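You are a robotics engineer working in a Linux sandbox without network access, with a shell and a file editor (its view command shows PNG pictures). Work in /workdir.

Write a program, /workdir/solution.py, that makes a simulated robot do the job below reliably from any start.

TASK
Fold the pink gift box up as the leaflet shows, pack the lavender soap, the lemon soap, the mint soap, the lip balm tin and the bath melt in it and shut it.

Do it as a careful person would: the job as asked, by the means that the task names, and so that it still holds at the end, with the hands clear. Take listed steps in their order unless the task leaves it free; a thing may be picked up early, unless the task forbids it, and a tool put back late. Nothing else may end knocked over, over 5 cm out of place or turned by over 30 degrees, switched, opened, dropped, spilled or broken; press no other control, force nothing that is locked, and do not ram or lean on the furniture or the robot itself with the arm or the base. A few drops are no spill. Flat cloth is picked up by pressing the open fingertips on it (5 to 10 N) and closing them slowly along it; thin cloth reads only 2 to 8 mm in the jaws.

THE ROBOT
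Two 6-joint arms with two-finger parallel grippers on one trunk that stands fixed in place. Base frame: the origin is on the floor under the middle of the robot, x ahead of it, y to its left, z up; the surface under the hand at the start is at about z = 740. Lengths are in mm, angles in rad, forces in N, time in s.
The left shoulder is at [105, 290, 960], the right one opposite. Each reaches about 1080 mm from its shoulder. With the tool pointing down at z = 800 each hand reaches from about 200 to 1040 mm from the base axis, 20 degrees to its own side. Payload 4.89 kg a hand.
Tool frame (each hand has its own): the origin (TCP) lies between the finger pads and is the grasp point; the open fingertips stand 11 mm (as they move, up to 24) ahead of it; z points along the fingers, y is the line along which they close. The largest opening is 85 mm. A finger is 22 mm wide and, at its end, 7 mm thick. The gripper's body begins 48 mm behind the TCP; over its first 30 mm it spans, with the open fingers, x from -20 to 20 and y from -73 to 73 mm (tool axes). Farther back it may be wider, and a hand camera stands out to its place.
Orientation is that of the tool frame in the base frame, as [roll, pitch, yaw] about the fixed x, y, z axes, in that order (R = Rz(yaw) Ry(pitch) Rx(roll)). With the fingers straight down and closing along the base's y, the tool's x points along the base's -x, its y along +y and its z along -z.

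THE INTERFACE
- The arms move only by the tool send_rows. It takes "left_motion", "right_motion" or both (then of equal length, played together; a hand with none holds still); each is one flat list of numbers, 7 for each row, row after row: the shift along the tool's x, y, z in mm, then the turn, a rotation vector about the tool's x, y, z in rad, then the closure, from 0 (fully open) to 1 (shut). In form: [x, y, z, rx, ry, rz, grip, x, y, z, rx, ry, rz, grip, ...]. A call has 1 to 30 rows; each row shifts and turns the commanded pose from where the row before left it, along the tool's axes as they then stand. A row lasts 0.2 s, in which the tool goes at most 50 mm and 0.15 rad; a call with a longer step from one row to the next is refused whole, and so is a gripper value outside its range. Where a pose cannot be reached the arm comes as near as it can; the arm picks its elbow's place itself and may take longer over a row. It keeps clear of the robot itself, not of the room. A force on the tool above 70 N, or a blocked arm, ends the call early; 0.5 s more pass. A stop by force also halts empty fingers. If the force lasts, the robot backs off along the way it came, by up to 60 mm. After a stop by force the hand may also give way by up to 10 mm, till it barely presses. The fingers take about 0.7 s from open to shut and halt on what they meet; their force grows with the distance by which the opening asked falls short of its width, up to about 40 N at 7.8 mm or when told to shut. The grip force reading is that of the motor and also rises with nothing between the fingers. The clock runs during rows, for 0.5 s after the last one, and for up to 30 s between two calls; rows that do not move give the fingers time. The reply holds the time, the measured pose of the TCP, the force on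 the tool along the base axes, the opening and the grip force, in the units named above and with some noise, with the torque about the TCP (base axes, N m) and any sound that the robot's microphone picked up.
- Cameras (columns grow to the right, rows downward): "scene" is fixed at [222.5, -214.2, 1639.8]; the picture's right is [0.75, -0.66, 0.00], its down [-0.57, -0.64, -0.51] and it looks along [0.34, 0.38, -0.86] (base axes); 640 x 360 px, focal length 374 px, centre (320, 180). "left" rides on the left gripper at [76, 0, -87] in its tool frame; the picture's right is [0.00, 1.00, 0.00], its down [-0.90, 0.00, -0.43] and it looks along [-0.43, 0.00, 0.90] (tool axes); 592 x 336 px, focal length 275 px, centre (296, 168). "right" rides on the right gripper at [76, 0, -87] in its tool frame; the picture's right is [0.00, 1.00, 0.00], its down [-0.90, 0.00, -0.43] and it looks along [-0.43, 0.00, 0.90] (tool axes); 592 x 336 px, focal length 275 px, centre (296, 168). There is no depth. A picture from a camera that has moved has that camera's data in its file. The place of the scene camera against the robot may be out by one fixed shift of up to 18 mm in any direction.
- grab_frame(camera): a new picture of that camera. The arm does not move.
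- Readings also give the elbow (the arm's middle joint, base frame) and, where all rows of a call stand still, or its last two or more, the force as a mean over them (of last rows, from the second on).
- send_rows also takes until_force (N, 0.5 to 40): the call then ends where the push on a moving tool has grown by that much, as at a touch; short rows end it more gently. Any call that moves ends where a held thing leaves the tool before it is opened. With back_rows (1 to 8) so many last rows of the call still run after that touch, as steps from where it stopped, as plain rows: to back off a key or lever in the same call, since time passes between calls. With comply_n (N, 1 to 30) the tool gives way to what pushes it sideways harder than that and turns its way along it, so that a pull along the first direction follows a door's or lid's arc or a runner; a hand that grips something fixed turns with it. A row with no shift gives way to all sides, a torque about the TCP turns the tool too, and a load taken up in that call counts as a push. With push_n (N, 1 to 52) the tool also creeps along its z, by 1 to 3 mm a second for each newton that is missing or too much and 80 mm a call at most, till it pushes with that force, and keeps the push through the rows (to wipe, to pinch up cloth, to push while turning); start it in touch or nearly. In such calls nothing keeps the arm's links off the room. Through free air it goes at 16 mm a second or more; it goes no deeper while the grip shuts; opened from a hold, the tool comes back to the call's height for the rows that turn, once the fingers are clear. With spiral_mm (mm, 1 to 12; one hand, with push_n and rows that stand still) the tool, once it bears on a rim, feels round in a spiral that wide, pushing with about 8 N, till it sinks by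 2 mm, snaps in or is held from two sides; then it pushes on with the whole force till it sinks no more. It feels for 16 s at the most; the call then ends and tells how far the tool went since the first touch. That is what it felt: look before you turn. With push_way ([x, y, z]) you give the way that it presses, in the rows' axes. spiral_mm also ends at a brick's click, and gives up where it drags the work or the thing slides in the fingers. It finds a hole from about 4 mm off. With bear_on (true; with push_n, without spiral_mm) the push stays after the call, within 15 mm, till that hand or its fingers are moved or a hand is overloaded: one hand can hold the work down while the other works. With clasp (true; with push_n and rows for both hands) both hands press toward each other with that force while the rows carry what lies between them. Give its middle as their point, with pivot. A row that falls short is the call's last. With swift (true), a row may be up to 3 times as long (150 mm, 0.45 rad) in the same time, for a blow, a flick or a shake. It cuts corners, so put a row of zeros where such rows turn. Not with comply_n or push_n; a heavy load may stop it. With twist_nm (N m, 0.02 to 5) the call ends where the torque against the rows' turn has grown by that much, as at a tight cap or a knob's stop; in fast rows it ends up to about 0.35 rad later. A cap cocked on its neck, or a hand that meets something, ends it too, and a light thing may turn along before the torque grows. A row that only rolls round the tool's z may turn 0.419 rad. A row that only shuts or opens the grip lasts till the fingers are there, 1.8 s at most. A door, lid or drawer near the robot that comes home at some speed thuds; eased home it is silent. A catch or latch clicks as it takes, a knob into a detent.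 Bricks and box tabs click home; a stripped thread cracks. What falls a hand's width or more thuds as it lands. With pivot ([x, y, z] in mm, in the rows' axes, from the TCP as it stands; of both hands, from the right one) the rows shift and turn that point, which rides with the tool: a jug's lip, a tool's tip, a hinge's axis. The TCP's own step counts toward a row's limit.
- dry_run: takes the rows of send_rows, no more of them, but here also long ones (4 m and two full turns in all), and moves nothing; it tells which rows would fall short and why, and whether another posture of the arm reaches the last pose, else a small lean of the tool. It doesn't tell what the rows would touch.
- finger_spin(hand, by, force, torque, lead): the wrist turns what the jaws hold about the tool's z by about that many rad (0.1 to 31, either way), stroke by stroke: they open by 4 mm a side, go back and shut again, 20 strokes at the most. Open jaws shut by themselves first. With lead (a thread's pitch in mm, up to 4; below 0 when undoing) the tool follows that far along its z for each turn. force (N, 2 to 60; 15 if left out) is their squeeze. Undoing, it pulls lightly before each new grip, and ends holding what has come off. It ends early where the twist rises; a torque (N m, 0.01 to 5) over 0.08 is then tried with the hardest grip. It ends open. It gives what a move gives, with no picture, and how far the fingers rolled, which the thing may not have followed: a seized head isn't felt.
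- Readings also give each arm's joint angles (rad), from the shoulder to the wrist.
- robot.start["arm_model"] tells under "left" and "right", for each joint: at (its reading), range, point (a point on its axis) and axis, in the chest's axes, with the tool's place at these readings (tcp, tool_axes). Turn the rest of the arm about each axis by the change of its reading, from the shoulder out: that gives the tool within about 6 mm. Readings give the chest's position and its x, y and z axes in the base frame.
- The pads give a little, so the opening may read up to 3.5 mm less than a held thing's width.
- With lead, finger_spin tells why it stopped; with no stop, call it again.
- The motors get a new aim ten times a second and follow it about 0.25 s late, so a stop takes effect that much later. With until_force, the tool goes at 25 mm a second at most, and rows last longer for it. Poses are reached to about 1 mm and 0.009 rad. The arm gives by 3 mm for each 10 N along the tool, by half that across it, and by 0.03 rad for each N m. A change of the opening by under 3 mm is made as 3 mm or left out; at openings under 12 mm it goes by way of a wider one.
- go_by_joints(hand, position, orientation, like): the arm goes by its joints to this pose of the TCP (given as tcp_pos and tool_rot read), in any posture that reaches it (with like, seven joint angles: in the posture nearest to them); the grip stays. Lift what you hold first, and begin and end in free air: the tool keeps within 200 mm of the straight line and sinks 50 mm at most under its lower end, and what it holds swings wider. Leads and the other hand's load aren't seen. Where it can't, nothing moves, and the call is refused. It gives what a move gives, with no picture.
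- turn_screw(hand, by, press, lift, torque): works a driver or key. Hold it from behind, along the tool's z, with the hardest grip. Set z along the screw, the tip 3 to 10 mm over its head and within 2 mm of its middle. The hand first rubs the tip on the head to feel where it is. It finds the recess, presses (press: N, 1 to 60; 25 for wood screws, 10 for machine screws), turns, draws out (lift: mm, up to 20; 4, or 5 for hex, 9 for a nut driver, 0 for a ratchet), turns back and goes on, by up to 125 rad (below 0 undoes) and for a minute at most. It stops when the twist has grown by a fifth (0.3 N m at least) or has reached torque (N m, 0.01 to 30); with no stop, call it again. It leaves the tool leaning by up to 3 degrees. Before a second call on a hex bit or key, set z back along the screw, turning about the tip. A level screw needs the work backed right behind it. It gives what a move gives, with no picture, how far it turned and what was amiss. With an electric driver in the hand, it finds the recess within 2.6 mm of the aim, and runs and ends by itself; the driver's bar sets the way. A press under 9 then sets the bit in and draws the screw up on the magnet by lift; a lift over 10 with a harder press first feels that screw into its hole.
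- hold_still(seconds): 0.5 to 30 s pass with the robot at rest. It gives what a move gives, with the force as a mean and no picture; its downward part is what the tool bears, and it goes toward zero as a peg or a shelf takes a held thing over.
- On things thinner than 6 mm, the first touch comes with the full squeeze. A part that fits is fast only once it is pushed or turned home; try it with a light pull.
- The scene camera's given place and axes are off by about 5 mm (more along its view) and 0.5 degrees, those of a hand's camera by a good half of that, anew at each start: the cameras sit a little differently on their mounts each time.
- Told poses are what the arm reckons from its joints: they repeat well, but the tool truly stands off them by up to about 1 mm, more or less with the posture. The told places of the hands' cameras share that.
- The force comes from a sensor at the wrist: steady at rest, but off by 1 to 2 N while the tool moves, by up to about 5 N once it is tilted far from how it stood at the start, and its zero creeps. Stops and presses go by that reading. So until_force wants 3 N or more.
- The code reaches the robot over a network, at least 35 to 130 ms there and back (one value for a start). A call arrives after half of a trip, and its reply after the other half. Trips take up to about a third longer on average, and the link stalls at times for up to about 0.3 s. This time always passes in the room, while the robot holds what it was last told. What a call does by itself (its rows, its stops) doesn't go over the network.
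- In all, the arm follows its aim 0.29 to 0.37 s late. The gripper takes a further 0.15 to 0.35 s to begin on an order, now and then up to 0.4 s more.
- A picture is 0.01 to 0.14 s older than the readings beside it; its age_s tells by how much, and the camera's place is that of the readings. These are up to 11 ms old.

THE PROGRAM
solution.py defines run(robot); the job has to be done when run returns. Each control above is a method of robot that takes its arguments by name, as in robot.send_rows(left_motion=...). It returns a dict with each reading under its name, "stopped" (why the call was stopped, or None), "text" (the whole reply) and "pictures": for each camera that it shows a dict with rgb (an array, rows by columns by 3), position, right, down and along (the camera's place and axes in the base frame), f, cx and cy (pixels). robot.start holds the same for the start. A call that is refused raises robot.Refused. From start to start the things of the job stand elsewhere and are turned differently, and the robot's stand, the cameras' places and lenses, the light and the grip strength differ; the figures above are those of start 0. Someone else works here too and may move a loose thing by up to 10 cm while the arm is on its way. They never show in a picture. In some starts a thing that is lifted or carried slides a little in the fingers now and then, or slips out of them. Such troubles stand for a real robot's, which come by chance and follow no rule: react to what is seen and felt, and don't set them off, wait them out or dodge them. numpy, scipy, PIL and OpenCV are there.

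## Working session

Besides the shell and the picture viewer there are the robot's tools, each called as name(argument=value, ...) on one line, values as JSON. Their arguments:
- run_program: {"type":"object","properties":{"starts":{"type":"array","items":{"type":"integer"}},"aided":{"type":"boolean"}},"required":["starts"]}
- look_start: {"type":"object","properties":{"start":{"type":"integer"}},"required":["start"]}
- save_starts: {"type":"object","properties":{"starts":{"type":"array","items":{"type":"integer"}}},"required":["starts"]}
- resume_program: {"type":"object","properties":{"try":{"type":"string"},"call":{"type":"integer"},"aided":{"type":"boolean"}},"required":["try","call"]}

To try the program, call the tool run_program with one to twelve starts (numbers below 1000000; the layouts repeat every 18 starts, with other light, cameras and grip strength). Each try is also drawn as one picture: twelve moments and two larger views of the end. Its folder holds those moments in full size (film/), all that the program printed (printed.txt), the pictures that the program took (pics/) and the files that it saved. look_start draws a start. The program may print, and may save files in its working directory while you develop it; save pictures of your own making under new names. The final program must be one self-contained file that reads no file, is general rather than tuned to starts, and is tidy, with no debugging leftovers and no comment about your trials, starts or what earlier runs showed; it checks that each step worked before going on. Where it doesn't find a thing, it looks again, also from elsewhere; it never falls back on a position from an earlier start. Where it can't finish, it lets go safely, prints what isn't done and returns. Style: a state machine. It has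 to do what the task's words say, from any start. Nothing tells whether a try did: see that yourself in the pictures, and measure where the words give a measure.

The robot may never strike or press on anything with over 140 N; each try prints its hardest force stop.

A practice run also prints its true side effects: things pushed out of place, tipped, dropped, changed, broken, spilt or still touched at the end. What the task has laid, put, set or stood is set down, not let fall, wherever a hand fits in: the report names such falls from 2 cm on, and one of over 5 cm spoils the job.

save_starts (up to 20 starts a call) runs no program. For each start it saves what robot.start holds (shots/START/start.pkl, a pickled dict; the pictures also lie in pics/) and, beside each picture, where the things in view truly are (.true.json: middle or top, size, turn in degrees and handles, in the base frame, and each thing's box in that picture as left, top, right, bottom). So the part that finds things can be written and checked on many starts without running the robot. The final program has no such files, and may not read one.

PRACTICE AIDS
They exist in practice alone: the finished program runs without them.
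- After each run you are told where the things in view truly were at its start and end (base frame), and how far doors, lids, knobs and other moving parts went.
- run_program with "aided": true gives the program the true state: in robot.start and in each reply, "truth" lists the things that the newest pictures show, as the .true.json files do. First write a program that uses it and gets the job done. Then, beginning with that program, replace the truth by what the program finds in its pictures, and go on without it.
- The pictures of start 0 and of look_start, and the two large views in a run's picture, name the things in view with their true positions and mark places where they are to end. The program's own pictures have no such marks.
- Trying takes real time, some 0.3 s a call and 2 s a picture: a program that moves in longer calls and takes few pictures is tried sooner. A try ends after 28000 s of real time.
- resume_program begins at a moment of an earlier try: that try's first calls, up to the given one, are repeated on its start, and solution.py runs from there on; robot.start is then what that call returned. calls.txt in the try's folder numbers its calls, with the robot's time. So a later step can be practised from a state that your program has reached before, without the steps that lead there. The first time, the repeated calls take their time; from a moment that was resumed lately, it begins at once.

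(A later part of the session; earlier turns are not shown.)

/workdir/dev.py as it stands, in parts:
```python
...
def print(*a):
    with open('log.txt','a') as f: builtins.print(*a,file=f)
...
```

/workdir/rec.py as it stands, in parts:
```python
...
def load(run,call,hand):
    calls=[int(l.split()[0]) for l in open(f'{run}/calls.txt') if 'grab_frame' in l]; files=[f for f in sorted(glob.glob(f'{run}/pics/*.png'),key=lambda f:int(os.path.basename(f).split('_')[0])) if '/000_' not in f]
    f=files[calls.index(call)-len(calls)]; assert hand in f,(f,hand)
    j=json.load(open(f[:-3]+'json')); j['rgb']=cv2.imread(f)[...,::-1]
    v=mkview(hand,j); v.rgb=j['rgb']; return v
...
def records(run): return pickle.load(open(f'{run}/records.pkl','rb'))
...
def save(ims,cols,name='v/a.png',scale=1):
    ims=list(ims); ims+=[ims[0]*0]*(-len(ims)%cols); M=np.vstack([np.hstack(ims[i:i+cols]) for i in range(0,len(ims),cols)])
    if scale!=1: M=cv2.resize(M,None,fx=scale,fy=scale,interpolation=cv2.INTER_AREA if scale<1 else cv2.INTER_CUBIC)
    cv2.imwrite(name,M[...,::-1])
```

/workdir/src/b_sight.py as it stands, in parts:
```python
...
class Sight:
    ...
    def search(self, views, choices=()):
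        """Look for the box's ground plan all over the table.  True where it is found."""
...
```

```bash
cd /workdir && awk '/== PACK/{p=1} p' runs/035_start26/log.txt | cut -c1-170 | head -60; echo; echo ---- 29;  awk '/== PACK/{p=1} p' runs/035_start29/log.txt | cut -c1-170 | head -75
```

```text
== PACK after #167
#168 400s park l (-423.9 78.7 249.3) F(-0 -0 0) w85/0
#169 405s views_from r (279.2 -212.2 260.7) F(-1 1 -1) w85/0
  FIND #170 lavender soap r300 err(-3.7 3.9 0.0)  
#172 408s views_from r (344.4 20.4 147.2) F(-0 -0 0) w85/0
  FIND #173 lavender soap r110 err(1.1 -0.1 1.0)  
#175 409s views_from r (350.1 22.9 77.3) F(-0 -0 0) w85/0
  FIND #176 lavender soap r40 err(1.4 0.3 1.0)  
#178 411s pick r (350.2 22.9 44.6) F(0 -0 0) w45/0
#179 413s pick r (350.3 23.5 7.9) F(-0 0 0) w45/0
#180 415s pick r (350.4 23.4 7.9) F(-0 -0 0) w34/19
#181 417s put r (270.5 21.8 44.1) F(0 0 -0) w45/0
Setback while packing the things: DEV DROP of lavender soap.
#182 420s let_go l (-424.3 78.8 249.3) F(-0 -0 -0) w85/0 r (270.7 22.8 200.0) F(0 -0 -2) w55/0
#183 425s views_from l (-109.5 28.1 219.5) F(-1 -1 -0) w85/0 r (110.0 29.7 219.0) F(0 0 0) w85/0
  TRACK #185 ok=1 a=0.77 cpu 0.4 err (0.3 -1.7 0.7) 
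== PACK after #185
#186 428s park l (-423.8 78.4 249.4) F(0 -1 0) w85/0
#187 433s views_from r (277.3 -213.2 258.9) F(-1 2 -1) w85/0
  FIND #188 lavender soap r300 err(-2.8 2.5 -1.0)  
#190 436s views_from r (323.5 20.3 146.1) F(-1 -1 0) w85/0
  FIND #191 lavender soap r110 err(0.7 0.2 1.0)  
#193 438s views_from r (327.1 22.7 76.4) F(-0 -0 0) w85/0
  FIND #194 lavender soap r40 err(0.9 0.5 1.0)  
#196 440s pick r (326.9 22.9 43.5) F(-0 0 1) w45/0
#197 442s pick r (327.3 23.0 6.7) F(0 0 0) w45/0
#198 448s pick r (327.3 23.0 7.0) F(-0 -1 3) w37/29
#199 452s put r (65.7 29.8 73.8) F(2 1 1) w38/30 x=481 y=239
Setback while packing the things: the lavender soap is not in the fingers.
#200 454s let_go l (-357.9 72.1 249.5) F(-0 -0 -0) w85/0 r (65.9 30.0 199.9) F(0 0 -1) w48/0
#201 459s views_from l (-44.1 23.2 220.5) F(-1 -0 0) w85/0 r (176.0 24.6 220.3) F(-1 -0 0) w85/0
  TRACK #203 ok=0 a=0.18 cpu 0.4 err (14.2 -0.6 -2.6) 
#204 464s views_from l (-42.4 59.5 329.7) F(-0 0 -1) w85/0 r (352.5 -113.7 330.3) F(-1 1 -0) w85/0
  TRACK #206 ok=0 a=0.17 cpu 0.5 err (6.6 219.1 168.9) t=1/0 
#207 469s views_from l (-242.7 39.0 329.1) F(0 0 -0) w85/0 r (145.7 -121.2 329.9) F(-0 1 0) w85/0
  TRACK #209 ok=0 a=0.36 cpu 0.4 err (-1.4 199.4 175.7) rfe=83/90 t=1/0 
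#210 474s views_from l (145.4 73.7 330.7) F(0 0 -0) w85/0 r (560.4 -129.6 330.4) F(-2 1 -1) w85/0
  TRACK #212 ok=0 a=0.39 cpu 0.4 err (-6.2 204.3 174.6) t=1/0 
Setback while packing the things: the box is nowhere to be seen.
#213 477s let_go l (145.4 73.7 330.7) F(-0 -0 -0) w85/0 r (560.1 -129.5 330.5) F(-1 1 -0) w85/0
#214 483s views_from l (-124.8 18.5 219.8) F(0 0 0) w85/0 r (83.6 90.7 218.0) F(-0 0 1) w85/0
  TRACK #216 ok=0 a=0.29 cpu 0.5 err (-11.2 200.0 177.9) t=1/0 
#217 488s views_from l (-42.4 58.0 329.6) F(-0 0 -1) w85/0 r (353.1 -113.3 329.0) F(-1 1 -0) w85/0
  TRACK #219 ok=0 a=0.12 cpu 0.6 err (1.8 238.7 174.1) t=1/0 
#220 493s views_from l (-242.9 38.7 329.8) F(0 1 0) w85/0 r (146.4 -120.6 329.5) F(-1 1 -0) w85/0
  TRACK #222 ok=0 a=0.40 cpu 0.5 err (-4.8 198.8 177.4) rfe=83/90 t=1/0 
#223 499s views_from l (144.9 72.6 328.6) F(-1 0 0) w85/0 r (561.3 -129.4 328.6) F(-1 0 -0) w85/0
  TRACK #225 ok=0 a=0.36 cpu 0.5 err (-6.1 204.0 173.8) t=1/0 
Setback while packing the things: the box is nowhere to be seen.
#226 503s let_go l (145.3 72.5 328.6) F(-1 0 -0) w85/0 r (561.1 -129.3 328.6) F(-1 1 -1) w85/0
#227 508s views_from l (-126.9 18.6 221.5) F(0 -0 0) w85/0 r (82.2 92.4 219.5) F(-0 0 0) w85/0
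  TRACK #229 ok=0 a=0.25 cpu 0.5 err (-8.3 198.2 175.9) t=1/0 
#230 514s views_from l (-42.5 57.6 331.4) F(-0 0 -0) w85/0 r (352.7 -111.9 329.5) F(-1 1 -0) w85/0
  TRACK #232 ok=0 a=0.11 cpu 0.5 err (0.3 239.5 174.4) t=1/0 
#233 518s views_from l (-242.6 37.8 331.4) F(1 1 -0) w85/0 r (146.4 -119.3 330.2) F(-1 1 -1) w85/0
  TRACK #235 ok=0 a=0.38 cpu 0.6 err (-3.7 200.0 177.1) rfe=83/90 t=1/0 
#236 524s views_from l (145.5 72.4 330.8) F(-0 0 -0) w85/0 r (561.2 -128.6 329.5) F(-1 1 -0) w85/0
  TRACK #238 ok=0 a=0.36 cpu 0.4 err (-7.1 204.5 174.5) t=1/0 
Setback while packing the things: the box is nowhere to be seen.
#239 527s let_go l (145.4 72.4 330.8) F(-0 0 -0) w85/0 r (561.0 -128.5 329.5) F(-1 1 0) w85/0

---- 29
== PACK after #177
#178 415s park l (-405.0 84.6 250.1) F(1 1 0) w85/0
#179 420s views_from r (299.4 -196.8 259.2) F(-0 1 0) w85/0
  FIND #180 lavender soap r300 err(-0.2 1.1 0.0)  
#182 422s views_from r (240.0 -121.7 146.5) F(-1 -0 0) w85/0
  FIND #183 lavender soap r110 err(-0.6 1.2 -1.0)  
#185 424s views_from r (239.5 -121.9 76.2) F(-1 -0 -0) w85/0
  FIND #186 lavender soap r40 err(-0.7 1.4 -1.0)  
#188 426s pick r (239.5 -121.4 43.3) F(-0 0 1) w45/0
#189 428s pick r (239.1 -121.5 6.2) F(-0 -0 -0) w45/0
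#190 430s pick r (238.7 -121.5 7.2) F(0 -1 3) w34/19
#191 433s put r (56.1 5.4 74.6) F(0 0 0) w45/0 x=479 y=193
Setback while packing the things: DEV DROP of lavender soap.
#192 436s let_go l (-403.7 79.1 250.5) F(0 0 0) w85/0 r (56.1 5.1 201.1) F(-1 -0 0) w55/0
#193 440s views_from l (-107.5 28.7 220.1) F(-0 0 1) w85/0 r (112.5 31.7 219.8) F(-1 -0 -0) w85/0
  TRACK #195 ok=1 a=0.77 cpu 0.5 err (-0.0 0.4 0.2) wt=79/88 
== PACK after #195
#196 443s park l (-403.2 80.5 249.7) F(1 0 0) w85/0
#197 448s views_from r (307.2 -191.9 259.3) F(-0 -0 1) w85/0
  FIND #198 lavender soap r300 err(-0.9 -2.4 1.0)  
#200 453s views_from r (113.3 -30.3 145.8) F(-0 -0 1) w85/0
  FIND #201 lavender soap r110 err(-0.7 -0.9 0.0)  
#203 457s views_from r (112.4 -29.3 76.6) F(-0 -0 1) w85/0
  FIND #204 lavender soap r40 err(-1.3 -1.2 0.0)  
#206 458s pick r (112.3 -30.1 44.2) F(-0 0 0) w45/0
#207 460s pick r (112.3 -30.0 6.7) F(-1 -0 0) w45/0
#208 467s pick r (108.8 -29.1 6.9) F(-1 -1 1) w37/16 x=484 y=190 yaw=-73
#209 470s put r (108.7 -29.6 75.7) F(-0 -0 -1) w37/17 x=505 y=317 yaw=-70
#210 474s set_down r (108.3 -29.5 7.0) F(0 -1 4) w37/17
#211 476s set_down r (108.5 -30.2 74.4) F(-0 -0 0) w39/0
#212 479s views_from r (108.4 -61.5 149.0) F(-1 -0 0) w85/0
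  TRACK #213 ok=0 a=0.01 cpu 0.3 err (80.8 -32.4 5.4) wt=79/88 iw=99/91 rfe=83/90 
Setback while packing the things: the box has been moved.
#214 481s let_go l (-294.9 16.6 249.7) F(-0 1 0) w85/0 r (108.3 -61.6 200.3) F(-0 0 -0) w85/0
#215 485s views_from l (-31.4 -12.6 219.8) F(-0 1 1) w85/0 r (187.3 8.0 221.1) F(-1 -0 0) w85/0
  TRACK #217 ok=0 a=0.11 cpu 0.5 err (35.9 -4.8 4.0) wt=79/88 iw=99/91 
#218 491s views_from l (21.5 8.4 329.9) F(-0 1 0) w85/0 r (418.6 -155.8 330.2) F(-0 -0 1) w85/0
  TRACK #220 ok=1 a=0.82 cpu 0.5 err (0.9 1.5 0.5) wt=79/88 iw=99/91 
#221 498s views_from l (-109.1 31.2 220.3) F(1 1 1) w85/0 r (110.3 32.9 220.5) F(-1 -0 0) w85/0
  TRACK #223 ok=1 a=0.79 cpu 0.5 err (0.0 0.7 -0.0) wt=79/88 
== PACK after #223
#224 503s park r (552.3 -287.0 250.6) F(-1 -0 -0) w85/0
#225 506s pinch_side l (-91.3 1.2 61.2) F(0 1 2) w30/0
#226 508s pinch_side l (-91.5 0.8 25.6) F(1 1 2) w30/0
#227 511s pinch_side l (-91.7 -0.0 25.6) F(1 1 1) w3/19
#228 513s slide_to l (-91.7 0.8 25.4) F(-0 1 1) w3/19 x=470 y=235
#229 515s slide_to l (-91.4 0.7 89.5) F(-0 0 0) w30/0
#230 519s views_from l (-109.1 30.2 219.7) F(1 0 0) w85/0 r (109.6 29.9 221.3) F(0 -0 1) w85/0
  TRACK #232 ok=1 a=0.80 cpu 0.5 err (0.3 0.4 0.1) wt=79/88 
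#233 523s park l (-359.7 79.1 249.6) F(0 -0 0) w85/0
#234 528s views_from r (347.4 -200.2 260.9) F(0 -0 0) w85/0
  FIND #235 lavender soap r300 err(-1.3 -3.6 -1.0)  
#237 531s views_from r (113.3 14.3 147.4) F(-1 -0 0) w85/0
  FIND #238 lavender soap r110 err(-0.5 -1.1 1.0)  
#240 532s views_from r (111.4 16.1 77.2) F(-0 0 0) w85/0
  FIND #241 lavender soap r40 err(-1.3 -1.1 0.0)  
#243 534s pick r (111.0 15.3 44.2) F(-0 -1 0) w45/0
#244 536s pick r (110.9 15.5 7.7) F(-0 -1 1) w45/0
#245 542s pick r (108.6 15.2 7.7) F(-0 -0 0) w37/16 y=233
#246 544s put r (108.5 15.5 74.6) F(-0 -0 -1) w37/16 x=453 y=344
#247 548s set_down r (108.5 15.3 7.7) F(-0 -0 0) w37/17 stopped in row 2 (right hand): the force on the tool changed by as much as was asked; the commanded pose now l
#248 550s set_down r (108.3 15.4 75.0) F(-0 -0 -0) w39/0
#249 553s views_from r (109.3 -15.9 150.3) F(-0 -0 0) w85/0
  TRACK #250 ok=0 a=0.11 cpu 0.3 err (70.0 2.9 2.1) wt=79/88 iw=99/91 rfe=83/90 
Setback while packing the things: the box has been moved.
#251 556s let_go l (-250.9 57.6 249.5) F(0 1 1) w85/0 r (109.3 -16.6 199.9) F(-0 0 -0) w85/0
#252 560s views_from l (-41.0 28.5 220.2) F(0 0 1) w85/0 r (177.7 37.5 220.6) F(-1 -0 0) w85/0
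  TRACK #254 ok=0 a=0.24 cpu 0.5 err (19.6 1.2 -0.1) wt=79/88 
#255 565s views_from l (64.6 47.1 329.8) F(-0 0 0) w85/0 r (459.9 -121.2 330.2) F(-0 -0 1) w85/0
  TRACK #257 ok=1 a=0.75 cpu 0.5 err (0.7 2.0 0.1) wt=79/88 rfe=83/90 
#258 571s views_from l (-109.6 31.3 220.3) F(1 0 1) w85/0 r (109.7 32.2 220.2) F(-0 -0 1) w85/0
  TRACK #260 ok=1 a=0.79 cpu 0.5 err (-0.5 0.2 0.1) wt=79/88 
== PACK after #260
#261 576s park r (593.0 -253.0 250.2) F(-1 1 1) w85/0
#262 579s pinch_side l (-91.5 0.3 61.2) F(0 1 1) w30/0
```

```bash
cd /workdir && grep -l "left the tool" runs/0*/log.txt | head -30; for f in runs/031_start4 runs/031_start9 runs/031_start16; do echo "--- $f"; grep -B3 -A1 "Setback.*\(left the tool\|not in the fingers\)" $f/log.txt | cut -c1-190; done; echo; grep -h -B4 "Setback while folding the back wall" runs/035_start30/log.txt runs/035_start35/log.txt | cut -c1-220
```

```text
runs/019_start2/log.txt
runs/020_start38/log.txt
runs/021_start2/log.txt
runs/027_start1/log.txt
runs/027_start10/log.txt
runs/027_start12/log.txt
runs/027_start2/log.txt
runs/027_start6/log.txt
runs/031_start0/log.txt
runs/031_start1/log.txt
runs/031_start16/log.txt
runs/031_start4/log.txt
runs/031_start8/log.txt
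runs/031_start9/log.txt
runs/032_start18/log.txt
runs/032_start19/log.txt
runs/032_start20/log.txt
runs/032_start23/log.txt
runs/032_start24/log.txt
runs/032_start33/log.txt
runs/032_start34/log.txt
runs/035_start18/log.txt
runs/035_start19/log.txt
runs/035_start20/log.txt
runs/035_start22/log.txt
runs/035_start26/log.txt
runs/035_start30/log.txt
runs/035_start35/log.txt
--- runs/031_start4
#216 502s pick r (329.4 -166.8 6.6) F(0 0 0) w51/0
#217 504s pick r (329.4 -166.9 6.7) F(0 0 0) w39/17
#218 505s put r (294.1 -144.1 41.5) F(1 0 -0) w35/0 stopped in row 4 (right hand): the held thing left the tool; the commanded pose is now the measured one
Setback while packing the things: stopped in row 4 (right hand): the held thing left the tool.
Setback while packing the things: the lip balm tin is not in the fingers.
#219 508s let_go l (-417.6 98.9 250.5) F(0 -1 1) w85/0 r (293.8 -144.7 199.9) F(1 0 -0) w45/0
--- runs/031_start9
#239 544s pick r (258.8 -53.2 7.4) F(-0 -1 0) w55/0
#240 546s pick r (258.7 -53.2 7.4) F(0 -1 0) w43/20
#241 548s put r (163.7 -53.3 59.8) F(0 -0 0) w39/0 stopped in row 5 (right hand): the held thing left the tool; the commanded pose is now the measured one
Setback while packing the things: stopped in row 5 (right hand): the held thing left the tool.
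Setback while packing the things: the bath melt is not in the fingers.
#242 551s let_go l (-378.4 118.8 250.7) F(-0 -1 2) w85/0 r (163.5 -53.5 200.3) F(-1 -1 -1) w49/0
--- runs/031_start16
#181 434s pick r (292.2 -98.4 7.9) F(1 -1 1) w45/0
#182 436s pick r (292.2 -98.4 7.9) F(1 -0 1) w34/21
#183 438s put r (196.1 -68.4 42.5) F(1 -0 -0) w29/0 stopped in row 5 (right hand): the held thing left the tool; the commanded pose is now the measured one
Setback while packing the things: stopped in row 5 (right hand): the held thing left the tool.
Setback while packing the things: the lavender soap is not in the fingers.
#184 441s let_go l (-359.7 79.9 251.3) F(-1 0 -0) w85/0 r (196.1 -68.3 200.0) F(1 -1 1) w39/0

#112 261s pinch_side l (-92.7 -10.4 28.0) F(-0 -0 0) w30/0
#113 263s pinch_side l (-92.3 -9.9 28.6) F(2 1 0) w3/32
#114 266s back_wall l (-91.8 35.1 86.7) F(3 -7 0) w3/32 bw=41 ld=5 t=1
#115 268s back_wall l (-94.1 93.2 90.8) F(-1 0 -3) w0/29 bw=12 ld=0 t=0 stopped in row 8 (left hand): the held thing left the tool; the commanded pose is now the measured one
Setback while folding the back wall: stopped in row 8 (left hand): the held thing left the tool.
--
#125 284s pinch_side l (-89.8 -9.6 25.9) F(0 -1 1) w30/0
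#126 286s pinch_side l (-91.3 -9.6 25.7) F(-2 -1 1) w3/26
#127 289s back_wall l (-91.1 36.3 84.1) F(-3 -9 3) w3/26 bw=45 ld=3 t=1
#128 291s back_wall l (-91.0 76.1 91.1) F(1 -1 1) w0/25 bw=9 ld=0 t=0 stopped in row 5 (left hand): the held thing left the tool; the commanded pose is now the measured one
Setback while folding the back wall: stopped in row 5 (left hand): the held thing left the tool.
```

```bash
cd /workdir && for s in 48 18; do echo "--- $s"; awk '/DEV DROP of (mint|lavender)/{p=1} p' runs/035_start$s/log.txt | grep -E "pick|put|Setback|r40|set_down" | cut -c1-130 | head -40; done; echo --- 34; awk '/== PACK/{p=1} p' runs/035_start34/log.txt | grep -E "pick|put|Setback|r40|set_down" | cut -c1-130 | head -34
```

```text
--- 48
Setback while packing the things: DEV DROP of lavender soap.
  FIND #200 lavender soap r40 None TILT 76 z27 
  FIND #208 lavender soap r40 err(-6.5 4.6 4.0) TILT 76 z27 
#210 464s pick r (169.7 -216.9 43.3) F(-0 -0 1) w63/0
#211 466s pick r (169.6 -217.4 6.3) F(-1 -1 1) w63/0
#212 468s pick r (169.6 -216.8 7.9) F(-1 0 4) w57/32
Setback while packing the things: the lavender soap is not in the fingers.
  FIND #225 lavender soap r40 err(-7.6 3.6 4.0) TILT 76 z27 
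#227 496s pick r (171.9 -220.3 44.3) F(-1 -0 0) w45/0
#228 498s pick r (172.0 -219.5 19.4) F(-1 1 2) w45/0 stopped in row 1 (right hand): the force on the tool changed by as much as wa
#229 499s pick r (172.1 -219.7 22.4) F(-0 -0 0) w45/0
#230 501s pick r (172.1 -219.7 22.4) F(-1 0 -0) w29/0
Setback while packing the things: the lavender soap is not in the fingers.
  FIND #243 lavender soap r40 err(-5.9 4.6 5.0) TILT 77 z27 
#245 531s pick r (170.1 -220.5 42.1) F(0 0 0) w63/0
#246 533s pick r (170.2 -220.3 5.3) F(-0 -0 1) w63/0
#247 535s pick r (170.1 -220.1 5.8) F(-1 1 2) w58/33
Setback while packing the things: the lavender soap is not in the fingers.
  FIND #260 lavender soap r40 err(3.5 -6.2 -5.0) TILT 78 z27 
#262 565s pick r (185.4 -217.3 44.5) F(-1 -0 0) w63/0
#263 567s pick r (185.3 -217.3 8.2) F(-0 -0 1) w63/0
#264 569s pick r (185.5 -216.4 9.7) F(-1 0 6) w58/34
Setback while packing the things: the lavender soap is not in the fingers.
  FIND #277 lavender soap r40 err(7.5 4.8 -3.0) TILT 76 z27 
#279 592s pick r (177.9 -209.0 43.6) F(-0 0 1) w63/0
#280 594s pick r (177.7 -209.2 34.3) F(0 0 -0) w63/0 stopped in row 1 (right hand): the force on the tool changed by as much as wa
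#281 595s pick r (177.4 -209.3 36.5) F(0 -0 0) w63/0
#282 597s pick r (177.4 -209.3 36.5) F(-0 -0 -0) w47/0
Setback while packing the things: the lavender soap is not in the fingers.
  FIND #295 lavender soap r40 err(6.2 5.5 1.0) TILT 89 z27 
#297 618s pick r (180.5 -204.4 43.6) F(-0 0 0) w45/0
#298 620s pick r (180.8 -203.2 19.5) F(0 0 1) w45/0 stopped in row 1 (right hand): the force on the tool changed by as much as was
#299 620s pick r (180.6 -204.2 21.4) F(-0 0 -0) w45/0
#300 622s pick r (180.6 -203.9 21.4) F(-0 -0 0) w29/0
Setback while packing the things: the lavender soap is not in the fingers.
  FIND #313 lavender soap r40 err(-7.4 4.3 5.0) TILT 87 z27 
#315 648s pick r (177.0 -217.0 44.0) F(-0 0 -1) w45/0
#316 650s pick r (177.0 -217.5 19.4) F(-1 0 2) w45/1 stopped in row 1 (right hand): the force on the tool changed by as much as wa
#317 651s pick r (177.1 -217.6 21.7) F(-1 -0 -0) w45/0
#318 653s pick r (177.2 -217.5 21.6) F(-0 -0 0) w29/0
--- 18
Setback while packing the things: DEV DROP of lavender soap.
  FIND #204 lavender soap r40 err(-0.8 -1.2 0.0)  
#206 455s pick r (283.3 73.4 44.0) F(-0 0 -0) w45/0
#207 457s pick r (283.5 73.9 7.4) F(0 -0 0) w45/0
#208 459s pick r (283.5 73.9 7.4) F(0 -0 0) w34/22
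#209 464s put r (1.4 34.4 74.8) F(0 -0 -0) w34/22
#210 467s set_down r (1.6 34.7 6.4) F(0 -1 2) w34/22
#211 470s set_down r (1.7 34.6 74.9) F(-0 -0 -1) w39/0
  FIND #227 lemon soap r40 err(-1.2 -0.6 0.0)  
#229 493s pick r (211.9 61.5 43.9) F(0 -0 0) w45/0
#230 495s pick r (211.8 61.6 7.1) F(-0 -0 0) w45/0
#231 497s pick r (211.7 61.5 7.2) F(-0 -0 0) w34/22
#232 500s put r (49.3 20.5 74.9) F(0 -0 -0) w34/22
#233 503s set_down r (49.3 20.8 6.3) F(0 -0 1) w34/23 stopped in row 2 (right hand): the force on the tool changed by as much as w
#234 506s set_down r (49.3 21.0 75.2) F(-0 -0 -1) w39/0
  FIND #245 mint soap r40 err(-0.7 -1.1 0.0)  
#247 523s pick r (304.9 16.3 44.7) F(0 -0 0) w45/0
#248 525s pick r (304.9 16.3 7.9) F(0 -0 0) w45/0
#249 527s pick r (304.8 16.4 8.0) F(0 -0 0) w34/23
#250 530s put r (103.9 18.0 75.2) F(0 -0 0) w45/0
Setback while packing the things: DEV DROP of mint soap.
  FIND #277 mint soap r40 err(-3.1 3.0 1.0) TILT 88 z24 
#279 578s pick r (143.4 40.5 44.1) F(-0 -0 0) w45/0
#280 580s pick r (143.1 40.9 7.3) F(0 -0 0) w45/0
#281 582s pick r (143.1 40.9 7.3) F(0 -0 0) w29/0
Setback while packing the things: the mint soap is not in the fingers.
  FIND #296 mint soap r40 err(4.1 4.3 10.0) TILT 88 z24 
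#298 604s pick r (143.4 48.1 44.8) F(0 -0 0) w63/0
#299 606s pick r (143.6 48.1 7.5) F(0 -0 0) w63/0
#300 608s pick r (143.5 48.1 8.0) F(-0 0 1) w62/39
Setback while packing the things: the mint soap is not in the fingers.
  FIND #327 mint soap r40 err(-2.7 3.3 1.0) TILT 90 z24 
#329 658s pick r (140.2 41.1 45.7) F(-0 0 0) w45/0
#330 660s pick r (140.1 41.1 8.6) F(-0 0 0) w45/0
#331 661s pick r (140.1 41.2 8.6) F(-0 0 0) w29/0
Setback while packing the things: the mint soap is not in the fingers.
  FIND #346 mint soap r40 err(3.6 4.5 10.0) TILT 90 z24 
#348 684s pick r (141.5 48.1 43.6) F(0 0 0) w63/0
#349 686s pick r (141.2 47.8 7.0) F(0 0 0) w63/0
#350 688s pick r (141.0 48.1 10.6) F(-1 -2 7) w60/39
--- 34
  FIND #183 lavender soap r40 err(1.0 0.7 0.0)  
#185 436s pick r (285.7 -121.9 45.9) F(0 -1 -0) w45/0
#186 438s pick r (285.6 -122.0 20.2) F(0 -1 1) w45/0 stopped in row 1 (right hand): the force on the tool changed by as much as wa
#187 439s pick r (285.5 -122.1 22.1) F(-0 -1 0) w45/0
#188 441s pick r (285.5 -122.1 22.1) F(-0 -0 -0) w29/0
Setback while packing the things: the lavender soap is not in the fingers.
  FIND #201 lavender soap r40 err(-0.1 1.0 1.0)  
#203 465s pick r (279.4 -93.2 44.3) F(0 -0 0) w63/0
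#204 467s pick r (279.7 -93.0 16.4) F(-0 -1 2) w63/0 stopped in row 1 (right hand): the force on the tool changed by as much as wa
#205 468s pick r (279.6 -93.4 21.6) F(0 -0 -0) w63/0
#206 470s pick r (279.6 -93.4 21.9) F(0 -0 -0) w47/0
Setback while packing the things: the lavender soap is not in the fingers.
  FIND #219 lavender soap r40 err(1.4 0.1 0.0)  
#221 491s pick r (280.2 -92.9 44.0) F(-0 -0 -0) w45/0
#222 493s pick r (279.9 -92.4 20.4) F(0 -1 0) w45/0 stopped in row 1 (right hand): the force on the tool changed by as much as was
#223 494s pick r (279.7 -92.3 22.0) F(0 -0 -0) w45/0
#224 496s pick r (279.7 -92.3 22.1) F(0 -0 -0) w29/0
Setback while packing the things: the lavender soap is not in the fingers.
  FIND #237 lavender soap r40 err(-0.3 0.5 1.0)  
#239 520s pick r (279.3 -93.3 43.2) F(-0 -0 0) w63/0
#240 522s pick r (279.1 -91.7 15.8) F(-0 -0 2) w64/0 stopped in row 1 (right hand): the force on the tool changed by as much as wa
#241 523s pick r (278.9 -92.7 21.5) F(0 -0 -1) w63/0
#242 525s pick r (279.0 -92.9 21.9) F(0 -0 -1) w47/0
Setback while packing the things: the lavender soap is not in the fingers.
  FIND #255 lavender soap r40 err(1.1 0.5 1.0)  
#257 546s pick r (280.2 -93.0 44.3) F(-0 -0 -0) w45/0
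#258 548s pick r (280.1 -92.6 20.3) F(0 -0 1) w45/0 stopped in row 1 (right hand): the force on the tool changed by as much as was
#259 549s pick r (280.2 -92.6 22.3) F(0 -0 -0) w45/0
#260 551s pick r (280.2 -92.6 22.3) F(0 -0 -0) w29/0
Setback while packing the things: the lavender soap is not in the fingers.
  FIND #273 lavender soap r40 err(-0.7 1.0 2.0)  
#275 575s pick r (279.1 -95.2 43.6) F(-0 -0 0) w63/0
#276 577s pick r (278.7 -94.3 10.6) F(-0 -1 3) w63/0 stopped in row 1 (right hand): the force on the tool changed by as much as wa
#277 578s pick r (278.7 -95.1 11.9) F(0 -0 -0) w63/0
```

```bash
cd /workdir && grep -H "left the tool" runs/03*/log.txt runs/02*/log.txt | grep -v Setback | awk '{print $1,$2,$3,$4}' | sed 's/runs\///; s/\/log.txt//' | awk '{print $3}' | sort | uniq -c; grep -H "left the tool" runs/03*/log.txt | grep -v Setback | grep -v "roll_inner\|press_tabs\|tuck" | cut -c1-150;  awk '/== PACK/{p=1} p' runs/035_start21/log.txt | grep -E "pick|put|Setback|r40|set_down" | cut -c1-130 | head -16
```

```text
      2 back_wall
      1 guide_flap_in
      4 put
     19 roll_inner_wall
      2 views_from
      2 w8
runs/031_start16/log.txt:#183 438s put r (196.1 -68.4 42.5) F(1 -0 -0) w29/0 stopped in row 5 (right hand): the held thing left the tool; the commande
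runs/031_start4/log.txt:#218 505s put r (294.1 -144.1 41.5) F(1 0 -0) w35/0 stopped in row 4 (right hand): the held thing left the tool; the commanded
runs/031_start9/log.txt:#241 548s put r (163.7 -53.3 59.8) F(0 -0 0) w39/0 stopped in row 5 (right hand): the held thing left the tool; the commanded 
runs/032_start18/log.txt:#195 449s put r (229.2 48.7 44.8) F(1 -0 -0) w29/0 stopped in row 7 (right hand): the held thing left the tool; the commanded
runs/032_start20/log.txt:#60 137s views_from l (-16.5 0.4 92.3) F(1 -1 1) w0/18 r (79.6 73.6 154.0) F(-0 -0 -1) w0/20 stopped in row 3 (left hand): th
runs/035_start19/log.txt:#323 671s guide_flap_in r (0.0 -120.1 88.0) F(-0 0 1) w0/29 stopped in row 3 (left hand): the held thing left the tool; the c
runs/035_start20/log.txt:#62 136s views_from l (-16.9 0.5 92.5) F(1 0 1) w0/18 r (79.1 75.6 153.0) F(1 1 -1) w0/14 x=477 stopped in row 3 (left hand):
runs/035_start30/log.txt:#115 268s back_wall l (-94.1 93.2 90.8) F(-1 0 -3) w0/29 bw=12 ld=0 t=0 stopped in row 8 (left hand): the held thing left the
runs/035_start35/log.txt:#128 291s back_wall l (-91.0 76.1 91.1) F(1 -1 1) w0/25 bw=9 ld=0 t=0 stopped in row 5 (left hand): the held thing left the t
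  FIND #174 lavender soap r40 err(0.2 1.8 0.0)  
#176 389s pick r (259.3 -303.0 44.3) F(1 -0 0) w45/0
#177 391s pick r (259.7 -302.9 6.7) F(1 -1 0) w45/0
#178 393s pick r (259.7 -302.9 6.8) F(1 -1 0) w34/26
#179 396s put r (1.0 37.3 75.0) F(2 -1 -0) w45/0
Setback while packing the things: DEV DROP of lavender soap.
  FIND #196 lavender soap r40 err(-1.0 1.4 1.0)  
#198 423s pick r (35.7 14.9 43.5) F(2 0 -0) w45/0
#199 425s pick r (35.8 14.7 6.6) F(2 -0 0) w45/0
#200 427s pick r (35.7 14.6 6.7) F(1 -0 1) w34/22
#201 428s put r (0.5 36.0 74.1) F(1 -1 -0) w34/23
#202 432s set_down r (0.1 36.6 6.8) F(1 -1 0) w34/22 stopped in row 2 (right hand): the force on the tool changed by as much as wa
#203 435s set_down r (0.2 36.0 75.1) F(1 -1 -0) w39/0
  FIND #214 lemon soap r40 err(0.1 -0.3 0.0)  
#216 451s pick r (327.5 -256.2 43.8) F(1 -1 0) w45/0
#217 453s pick r (327.6 -256.4 7.5) F(1 -0 0) w45/0
```

```bash
cd /workdir && cat rec.py; cat mont.py; grep -n "FIND" runs/035_start22/log.txt | tail -32 | head -12;  grep -n "FIND" runs/035_start34/log.txt | tail -56 | head -10; ls runs/035_start22/pics | tail -3
```

```text
import json,pickle,time,sys,glob,os
for f in 'a_model b_sight c_move d_job'.split(): exec(compile(open(f'src/{f}.py').read(),f'src/{f}.py','exec'))
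_d=open('dev.py').read(); exec(_d[_d.index('def _f('):_d.index('class Proxy')])
def mkview(hand,j,w=85):
    C=np.array([j['right'],j['down'],j['along']]); Ct=np.array([[0,1,0],[-.902,0,-.431],[-.431,0,.902]]); axes=C.T@Ct; position=np.array(j['position'])-TABLE_Z*UP-axes@(76,0,-87)
    finger=np.array([(x,w/2+y,z) for x in(-13,13) for y,z in((-2,13),(10,13),(-2,-30),(22,-30))])
    return View(hand,j,[position+(finger*(1,s,1))@axes.T for s in(-1,1)])
def load(run,call,hand):
    calls=[int(l.split()[0]) for l in open(f'{run}/calls.txt') if 'grab_frame' in l]; files=[f for f in sorted(glob.glob(f'{run}/pics/*.png'),key=lambda f:int(os.path.basename(f).split('_')[0])) if '/000_' not in f]
    f=files[calls.index(call)-len(calls)]; assert hand in f,(f,hand)
    j=json.load(open(f[:-3]+'json')); j['rgb']=cv2.imread(f)[...,::-1]
    v=mkview(hand,j); v.rgb=j['rgb']; return v
import functools
@functools.cache
def records(run): return pickle.load(open(f'{run}/records.pkl','rb'))
def overlay(S,v,state=None):
    st=state or S.state; m=(S.draw(v,st,fold_up(st))>.5).astype(np.uint8); im=v.rgb.copy()
    im[(m>0)&(cv2.erode(m,np.ones((3,3)))==0)]=(0,255,0); return im
def save(ims,cols,name='v/a.png',scale=1):
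    ims=list(ims); ims+=[ims[0]*0]*(-len(ims)%cols); M=np.vstack([np.hstack(ims[i:i+cols]) for i in range(0,len(ims),cols)])
    if scale!=1: M=cv2.resize(M,None,fx=scale,fy=scale,interpolation=cv2.INTER_AREA if scale<1 else cv2.INTER_CUBIC)
    cv2.imwrite(name,M[...,::-1])
import sys, cv2, numpy as np
def mont(files, out, cols=3, scale=1.0):
    ims=[cv2.imread(f) for f in files]
    h=max(i.shape[0] for i in ims); w=max(i.shape[1] for i in ims)
    rows=(len(ims)+cols-1)//cols
    M=np.zeros((rows*h,cols*w,3),np.uint8)
    for k,i in enumerate(ims):
        M[k//cols*h:k//cols*h+i.shape[0],k%cols*w:k%cols*w+i.shape[1]]=i
        cv2.putText(M,files[k][-28:],(k%cols*w+2,k//cols*h+12),0,0.4,(0,255,255),1)
    if scale!=1: M=cv2.resize(M,None,fx=scale,fy=scale,interpolation=cv2.INTER_CUBIC if scale>1 else cv2.INTER_AREA)
    cv2.imwrite(out,M)
if __name__=='__main__':
    mont(sys.argv[4:],sys.argv[1],int(sys.argv[2]),float(sys.argv[3]))
298:  FIND #307 lip balm tin r300 None TILT 180 z13 
300:  FIND #309 lip balm tin r300 None TILT 180 z13 
302:  FIND #311 lip balm tin r300 None TILT 180 z13 
304:  FIND #313 lip balm tin r300 None TILT 180 z13 
312:  FIND #320 lip balm tin r300 None TILT 180 z13 
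314:  FIND #322 lip balm tin r300 err(-1.8 0.4 0.0) TILT 180 z13 
316:  FIND #325 lip balm tin r110 None TILT 180 z13 
318:  FIND #327 lip balm tin r300 None TILT 180 z13 
320:  FIND #329 lip balm tin r300 None TILT 180 z13 
322:  FIND #331 lip balm tin r300 None TILT 180 z13 
324:  FIND #333 lip balm tin r300 None TILT 180 z13 
332:  FIND #340 lip balm tin r300 None TILT 180 z13 
423:  FIND #443 mint soap r14 err(1.6 1.2 0.0)  
427:  FIND #446 lip balm tin r300 None TILT 73 z24 
429:  FIND #448 lip balm tin r300 None TILT 73 z24 
431:  FIND #450 lip balm tin r300 None TILT 73 z24 
433:  FIND #452 lip balm tin r300 None TILT 73 z24 
435:  FIND #454 lip balm tin r300 None TILT 73 z24 
437:  FIND #456 lip balm tin r300 err(4.3 1.2 0.0) TILT 73 z24 
439:  FIND #459 lip balm tin r110 None TILT 73 z24 
447:  FIND #466 lip balm tin r300 None TILT 73 z24 
449:  FIND #468 lip balm tin r300 None TILT 73 z24 
438_right.png
440_right.json
440_right.png
```

```bash
cd /workdir && cat > t10.py <<'E'
from rec import *
L=[('22',325),('34',459),('48',208),('18',277),('26',194),('29',204)]
save([load(f'runs/035_start{s}',c,'right').rgb for s,c in L],2)
E
python3 t10.py
```

```text
(no output)
```

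View /workdir/v/a.png

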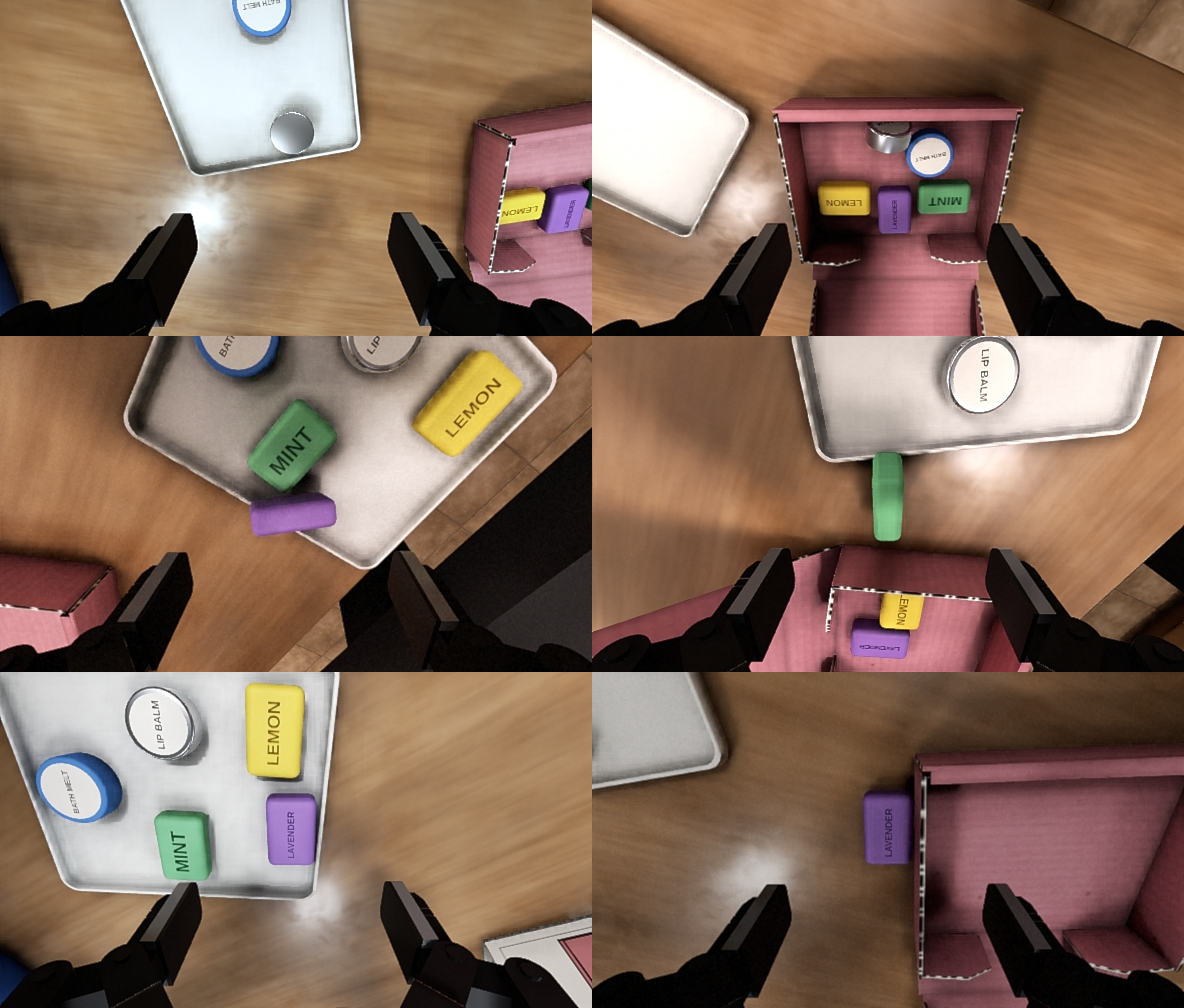

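```bash
cd /workdir && grep -B9 -A3 "Setback while raising" runs/035_start29/log.txt | cut -c1-200; echo; grep -B9 -A3 "Setback while raising" runs/035_start35/log.txt | cut -c1-200; python3 - <<'E'
import pickle
R=pickle.load(open('/workdir/runs/035_start26/records.pkl','rb'))
seen={}
for r in R[:12]:
    for t in r['truth']:
        if 'pink' not in t['name']: seen.setdefault(t['name'],t)
for t in seen.values(): print(t)
E
awk '/#183 /{p=1} p' runs/031_start16/log.txt | grep -E "pick|put|Setback|set_down" | cut -c1-140 | head -30
```

```text
  TRACK #32 ok=1 a=0.90 cpu 0.7 err (-0.8 0.2 -0.2) 
#33 72s raise_side r (168.9 -0.6 150.4) F(-0 -0 0) w0/17
#34 75s hold l (-15.3 -0.4 7.9) F(1 -7 41) w0/14
#35 76s hold l (-15.4 -0.5 7.8) F(2 -5 44) w0/14
#36 77s fold r (159.0 -1.4 80.6) F(-0 0 0) w0/17
#37 78s pry r (158.5 -0.9 4.8) F(0 0 1) w0/17
#38 80s pry r (156.8 -0.1 -0.3) F(-0 1 2) w0/17
#39 82s pry r (150.3 -1.0 -0.3) F(11 -1 3) w0/14
#40 83s pry r (151.2 -0.9 0.0) F(-0 -0 1) w0/17 y=192 stopped in row 3 (left hand): the force on the tool passed its limit at 70 N (the readings are from after the 
Setback while raising the second side: stopped in row 3 (left hand): the force on the tool passed its limit at 70 N (the readings are from after the stop).
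#41 86s let_go l (-40.3 0.9 199.2) F(1 0 -1) w10/0 r (150.8 1.1 199.6) F(-0 0 0) w10/0 x=478 y=191
#42 90s views_from l (-108.2 32.0 219.2) F(0 -0 1) w85/0 r (112.1 31.0 219.4) F(0 -1 -0) w85/0
  TRACK #44 ok=1 a=0.89 cpu 0.7 err (-0.7 0.3 0.0) 

  TRACK #33 ok=1 a=0.91 cpu 0.7 err (0.8 -0.1 0.2) 
#34 73s raise_side l (-169.9 -1.0 149.9) F(1 0 1) w0/23
#35 76s hold r (16.3 -0.8 6.9) F(-2 -8 29) w0/21
#36 77s hold r (16.3 -0.8 6.8) F(-1 -7 40) w0/21
#37 79s fold l (-158.5 -0.5 80.5) F(0 0 0) w0/23
#38 80s pry l (-158.3 -0.7 3.9) F(1 -0 0) w0/23
#39 81s pry l (-156.7 0.0 0.0) F(-4 -5 18) w0/23
#40 84s pry l (-146.1 -0.1 4.6) F(-0 -1 -0) w0/23
#41 85s pry l (-143.6 -0.3 4.9) F(0 -1 0) w0/23
Setback while raising the second side: the panel's edge was not felt.
#42 89s let_go l (-144.0 0.2 199.9) F(0 -0 -0) w10/0 r (39.8 -0.4 182.5) F(-0 -0 -0) w10/0
#43 93s views_from l (-108.9 29.6 219.4) F(1 -1 -0) w85/0 r (111.3 30.3 219.9) F(-0 -0 0) w85/0
  TRACK #45 ok=1 a=0.90 cpu 0.7 err (1.0 -0.4 0.2) 
{'name': 'lavender soap', 'centre': [644.0, -142.0, 753.0], 'size': [52.0, 34.0, 18.0], 'yaw': 147.0, 'tilt': 0, 'foot_top_z': [744.0, 762.0]}
{'name': 'lemon soap', 'centre': [575.0, -98.0, 753.0], 'size': [52.0, 34.0, 18.0], 'yaw': 147.0, 'tilt': 0, 'foot_top_z': [744.0, 762.0]}
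{'name': 'mint soap', 'centre': [610.0, -196.0, 753.0], 'size': [52.0, 34.0, 18.0], 'yaw': 147.0, 'tilt': 0, 'foot_top_z': [744.0, 762.0]}
{'name': 'lip balm tin', 'centre': [539.0, -153.0, 753.0], 'size': [40.0, 40.0, 18.0], 'yaw': 147.0, 'tilt': 0, 'foot_top_z': [744.0, 762.0]}
{'name': 'bath melt', 'centre': [541.0, -228.0, 753.0], 'size': [44.0, 44.0, 18.0], 'yaw': 147.0, 'tilt': 0, 'foot_top_z': [744.0, 762.0]}
{'name': 'white treat tray', 'centre': [576.0, -174.0, 747.0], 'size': [170.0, 200.0, 14.0], 'yaw': 147.0, 'tilt': 0, 'foot_top_z': [740.0, 754.0]}
#183 438s put r (196.1 -68.4 42.5) F(1 -0 -0) w29/0 stopped in row 5 (right hand): the held thing left the tool; the commanded pose is now t
Setback while packing the things: stopped in row 5 (right hand): the held thing left the tool.
Setback while packing the things: the lavender soap is not in the fingers.
#197 463s pick r (267.2 -89.7 32.3) F(1 -0 1) w45/0
#198 464s pick r (266.4 -89.3 19.3) F(1 -0 1) w45/0 stopped in row 1 (right hand): the force on the tool changed by as much as was asked; th
Setback while packing the things: the fingers came down on the lavender soap.
#212 490s pick r (266.8 -90.8 31.8) F(2 -0 0) w45/0
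#213 492s pick r (266.3 -90.3 19.7) F(2 -0 2) w45/0 stopped in row 1 (right hand): the force on the tool changed by as much as was asked; th
Setback while packing the things: the fingers came down on the lavender soap.
#227 518s pick r (267.3 -90.4 31.0) F(0 -1 1) w45/0
#228 519s pick r (266.5 -89.8 19.6) F(1 -0 2) w45/1 stopped in row 1 (right hand): the force on the tool changed by as much as was asked; th
Setback while packing the things: the fingers came down on the lavender soap.
```

```bash
cd /workdir && python3 - <<'E'
import re,glob
for f in sorted(glob.glob('runs/035_start*/log.txt')):
    L=[l for l in open(f)]
    o=[]
    for i,l in enumerate(L):
        if ' pry ' in l and ' pry ' not in L[i-1]:
            s=[]
            for k in range(3):
                m=re.search(r'\((\S+) (\S+) (\S+)\) F\((\S+) (\S+) (\S+)\)',L[i+k]); s.append((float(m[3]),float(m[6])))
            o.append('%.1f|%.1f/%d>%.1f/%d'%(s[0][0],*s[1],*s[2]))
    print(f[14:16],' '.join(o))
E
awk '/#228 /{p=1} p' runs/031_start16/log.txt | grep -E "pick|put|Setback|set_down" | cut -c1-140 | sed -n 3,22p
```

```text
18 3.9|0.0/3>0.1/3 5.0|-0.2/1>-0.2/2 4.2|-0.1/4>0.0/5 3.9|0.0/2>0.1/4 3.5|0.2/3>0.7/0 3.3|-0.1/1>-0.1/1
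19 4.1|-0.3/6>-0.1/4 4.4|-0.2/2>0.0/3 4.1|-0.1/1>-0.2/5 4.3|-0.2/5>0.4/1 4.2|0.1/3>0.0/2 5.6|-0.2/2>-0.1/2
20 4.6|0.0/3>0.0/3 4.8|0.0/4>0.2/2 5.0|0.1/3>0.2/5 5.4|0.1/2>0.2/3 4.6|0.1/4>-0.1/4 5.1|0.0/1>0.2/4
21 3.7|0.2/2>0.2/2 4.3|0.0/5>0.1/4 4.9|0.1/3>0.3/7 2.6|0.0/2>0.1/3 4.4|-0.1/3>-0.2/3 4.1|0.5/1>0.4/3
22 4.3|-0.2/2>-0.1/2 4.8|0.1/1>0.1/3 3.9|0.0/3>0.2/2 3.9|-0.2/3>0.0/0 3.0|0.1/0>0.2/0 3.5|-0.2/1>0.3/1
25 4.1|0.0/1>-0.2/0 4.6|0.0/2>-0.2/4 5.3|-0.2/0>-0.1/6 4.4|-0.1/4>0.0/2 3.3|-0.1/3>-0.1/3 4.4|0.0/0>-0.2/1
26 4.0|-0.1/1>0.0/1 4.4|0.0/2>-0.1/2 5.1|-0.3/0>-0.1/5 4.8|0.1/3>0.1/2 3.9|0.1/3>0.0/1 4.6|-0.2/1>-0.3/2
29 4.6|0.1/4>0.1/2 4.8|-0.3/2>-0.3/3 4.1|-0.1/4>-0.2/3 3.5|-0.4/2>-0.3/5 4.3|0.0/3>0.2/2 3.7|0.1/2>0.1/3 5.2|-0.4/2>-0.2/2
30 3.7|0.0/2>-0.1/4 5.2|-0.1/2>0.1/3 4.6|0.1/2>0.1/7 3.9|0.0/1>0.0/1 4.4|0.3/2>0.4/2 5.6|0.0/2>0.0/3
34 4.4|-0.2/1>-0.1/1 5.6|0.7/4>0.5/4 3.7|0.6/3>0.6/4 5.4|-0.4/2>-0.2/2 3.6|-0.6/1>0.0/0 4.1|0.8/2>0.8/5
35 3.4|-0.3/1>-1.1/0 3.9|0.0/18>4.6/0 4.7|0.0/13>1.8/0 4.4|-0.5/-1>-0.6/1 4.4|-0.1/3>0.2/3 3.8|0.0/2>0.0/2 4.6|-1.1/0>-1.0/0
48 4.0|-0.4/3>-0.2/6 4.8|-0.3/2>-0.4/3 3.2|-0.3/2>-0.4/6 4.9|-0.4/2>-0.3/4 4.1|-0.6/4>-0.5/0 3.6|-0.2/1>-0.2/2
```

```bash
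cd /workdir && cat > t10.py <<'E'
from rec import *
L=[('035_start34',183),('035_start34',201),('035_start34',219),('035_start35',None),('035_start25',None),('035_start22',None)]
import re
def after(run,pat):
    T=open(f'runs/{run}/log.txt').read(); i=T.index(pat); return int(re.findall(r'FIND #(\d+) .* r40',T[:i])[-1])
L[3]=('035_start35',after('035_start35','lavender soap is not in'))
L[4]=('035_start25',after('035_start25','tin is not in'))
L[5]=('035_start22',after('035_start22','DEV DROP of lip'))
print(L)
save([load(f'runs/{s}',c,'right').rgb for s,c in L],2)
E
python3 t10.py; grep -B5 -A1 "lavender soap is not in" runs/035_start35/log.txt | cut -c1-150; grep -B6 "tin is not in" runs/035_start25/log.txt | cut -c1-150;  grep -B3 "DROP of lip" runs/035_start22/log.txt | cut -c1-150
```

```text
[('035_start34', 183), ('035_start34', 201), ('035_start34', 219), ('035_start35', 217), ('035_start25', 249), ('035_start22', 248)]
  FIND #217 lavender soap r40 err(4.8 3.9 -1.0) TILT 143 z21 
#219 493s pick r (293.7 -188.4 44.3) F(-0 1 0) w45/0
#220 495s pick r (293.4 -189.1 19.0) F(0 -1 1) w45/0 stopped in row 1 (right hand): the force on the tool changed by as much as was asked; the command
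#221 496s pick r (293.2 -189.1 22.0) F(-0 -0 -1) w45/0
#222 498s pick r (293.3 -189.0 22.3) F(-0 -0 0) w30/1
Setback while packing the things: the lavender soap is not in the fingers.
#223 501s let_go l (-369.0 252.2 249.9) F(1 -1 0) w85/0 r (293.2 -188.5 199.7) F(-1 0 -1) w40/0
  FIND #246 lip balm tin r110 err(-0.9 -0.1 0.0)  
#248 535s views_from r (305.8 -68.5 78.7) F(0 -0 -0) w85/0
  FIND #249 lip balm tin r40 err(-0.9 -0.8 0.0)  
#251 537s pick r (306.3 -69.2 45.3) F(0 -0 -0) w51/0
#252 539s pick r (306.4 -69.3 8.1) F(-0 -1 0) w51/0
#253 541s pick r (306.4 -69.3 8.1) F(-0 -1 0) w35/0
Setback while packing the things: the lip balm tin is not in the fingers.
#251 540s pick r (331.7 -170.0 7.9) F(0 1 -0) w51/0
#252 542s pick r (331.7 -170.1 8.0) F(0 1 0) w39/18
#253 544s put r (257.1 -120.3 45.2) F(1 0 -0) w51/0
Setback while packing the things: DEV DROP of lip balm tin.
```

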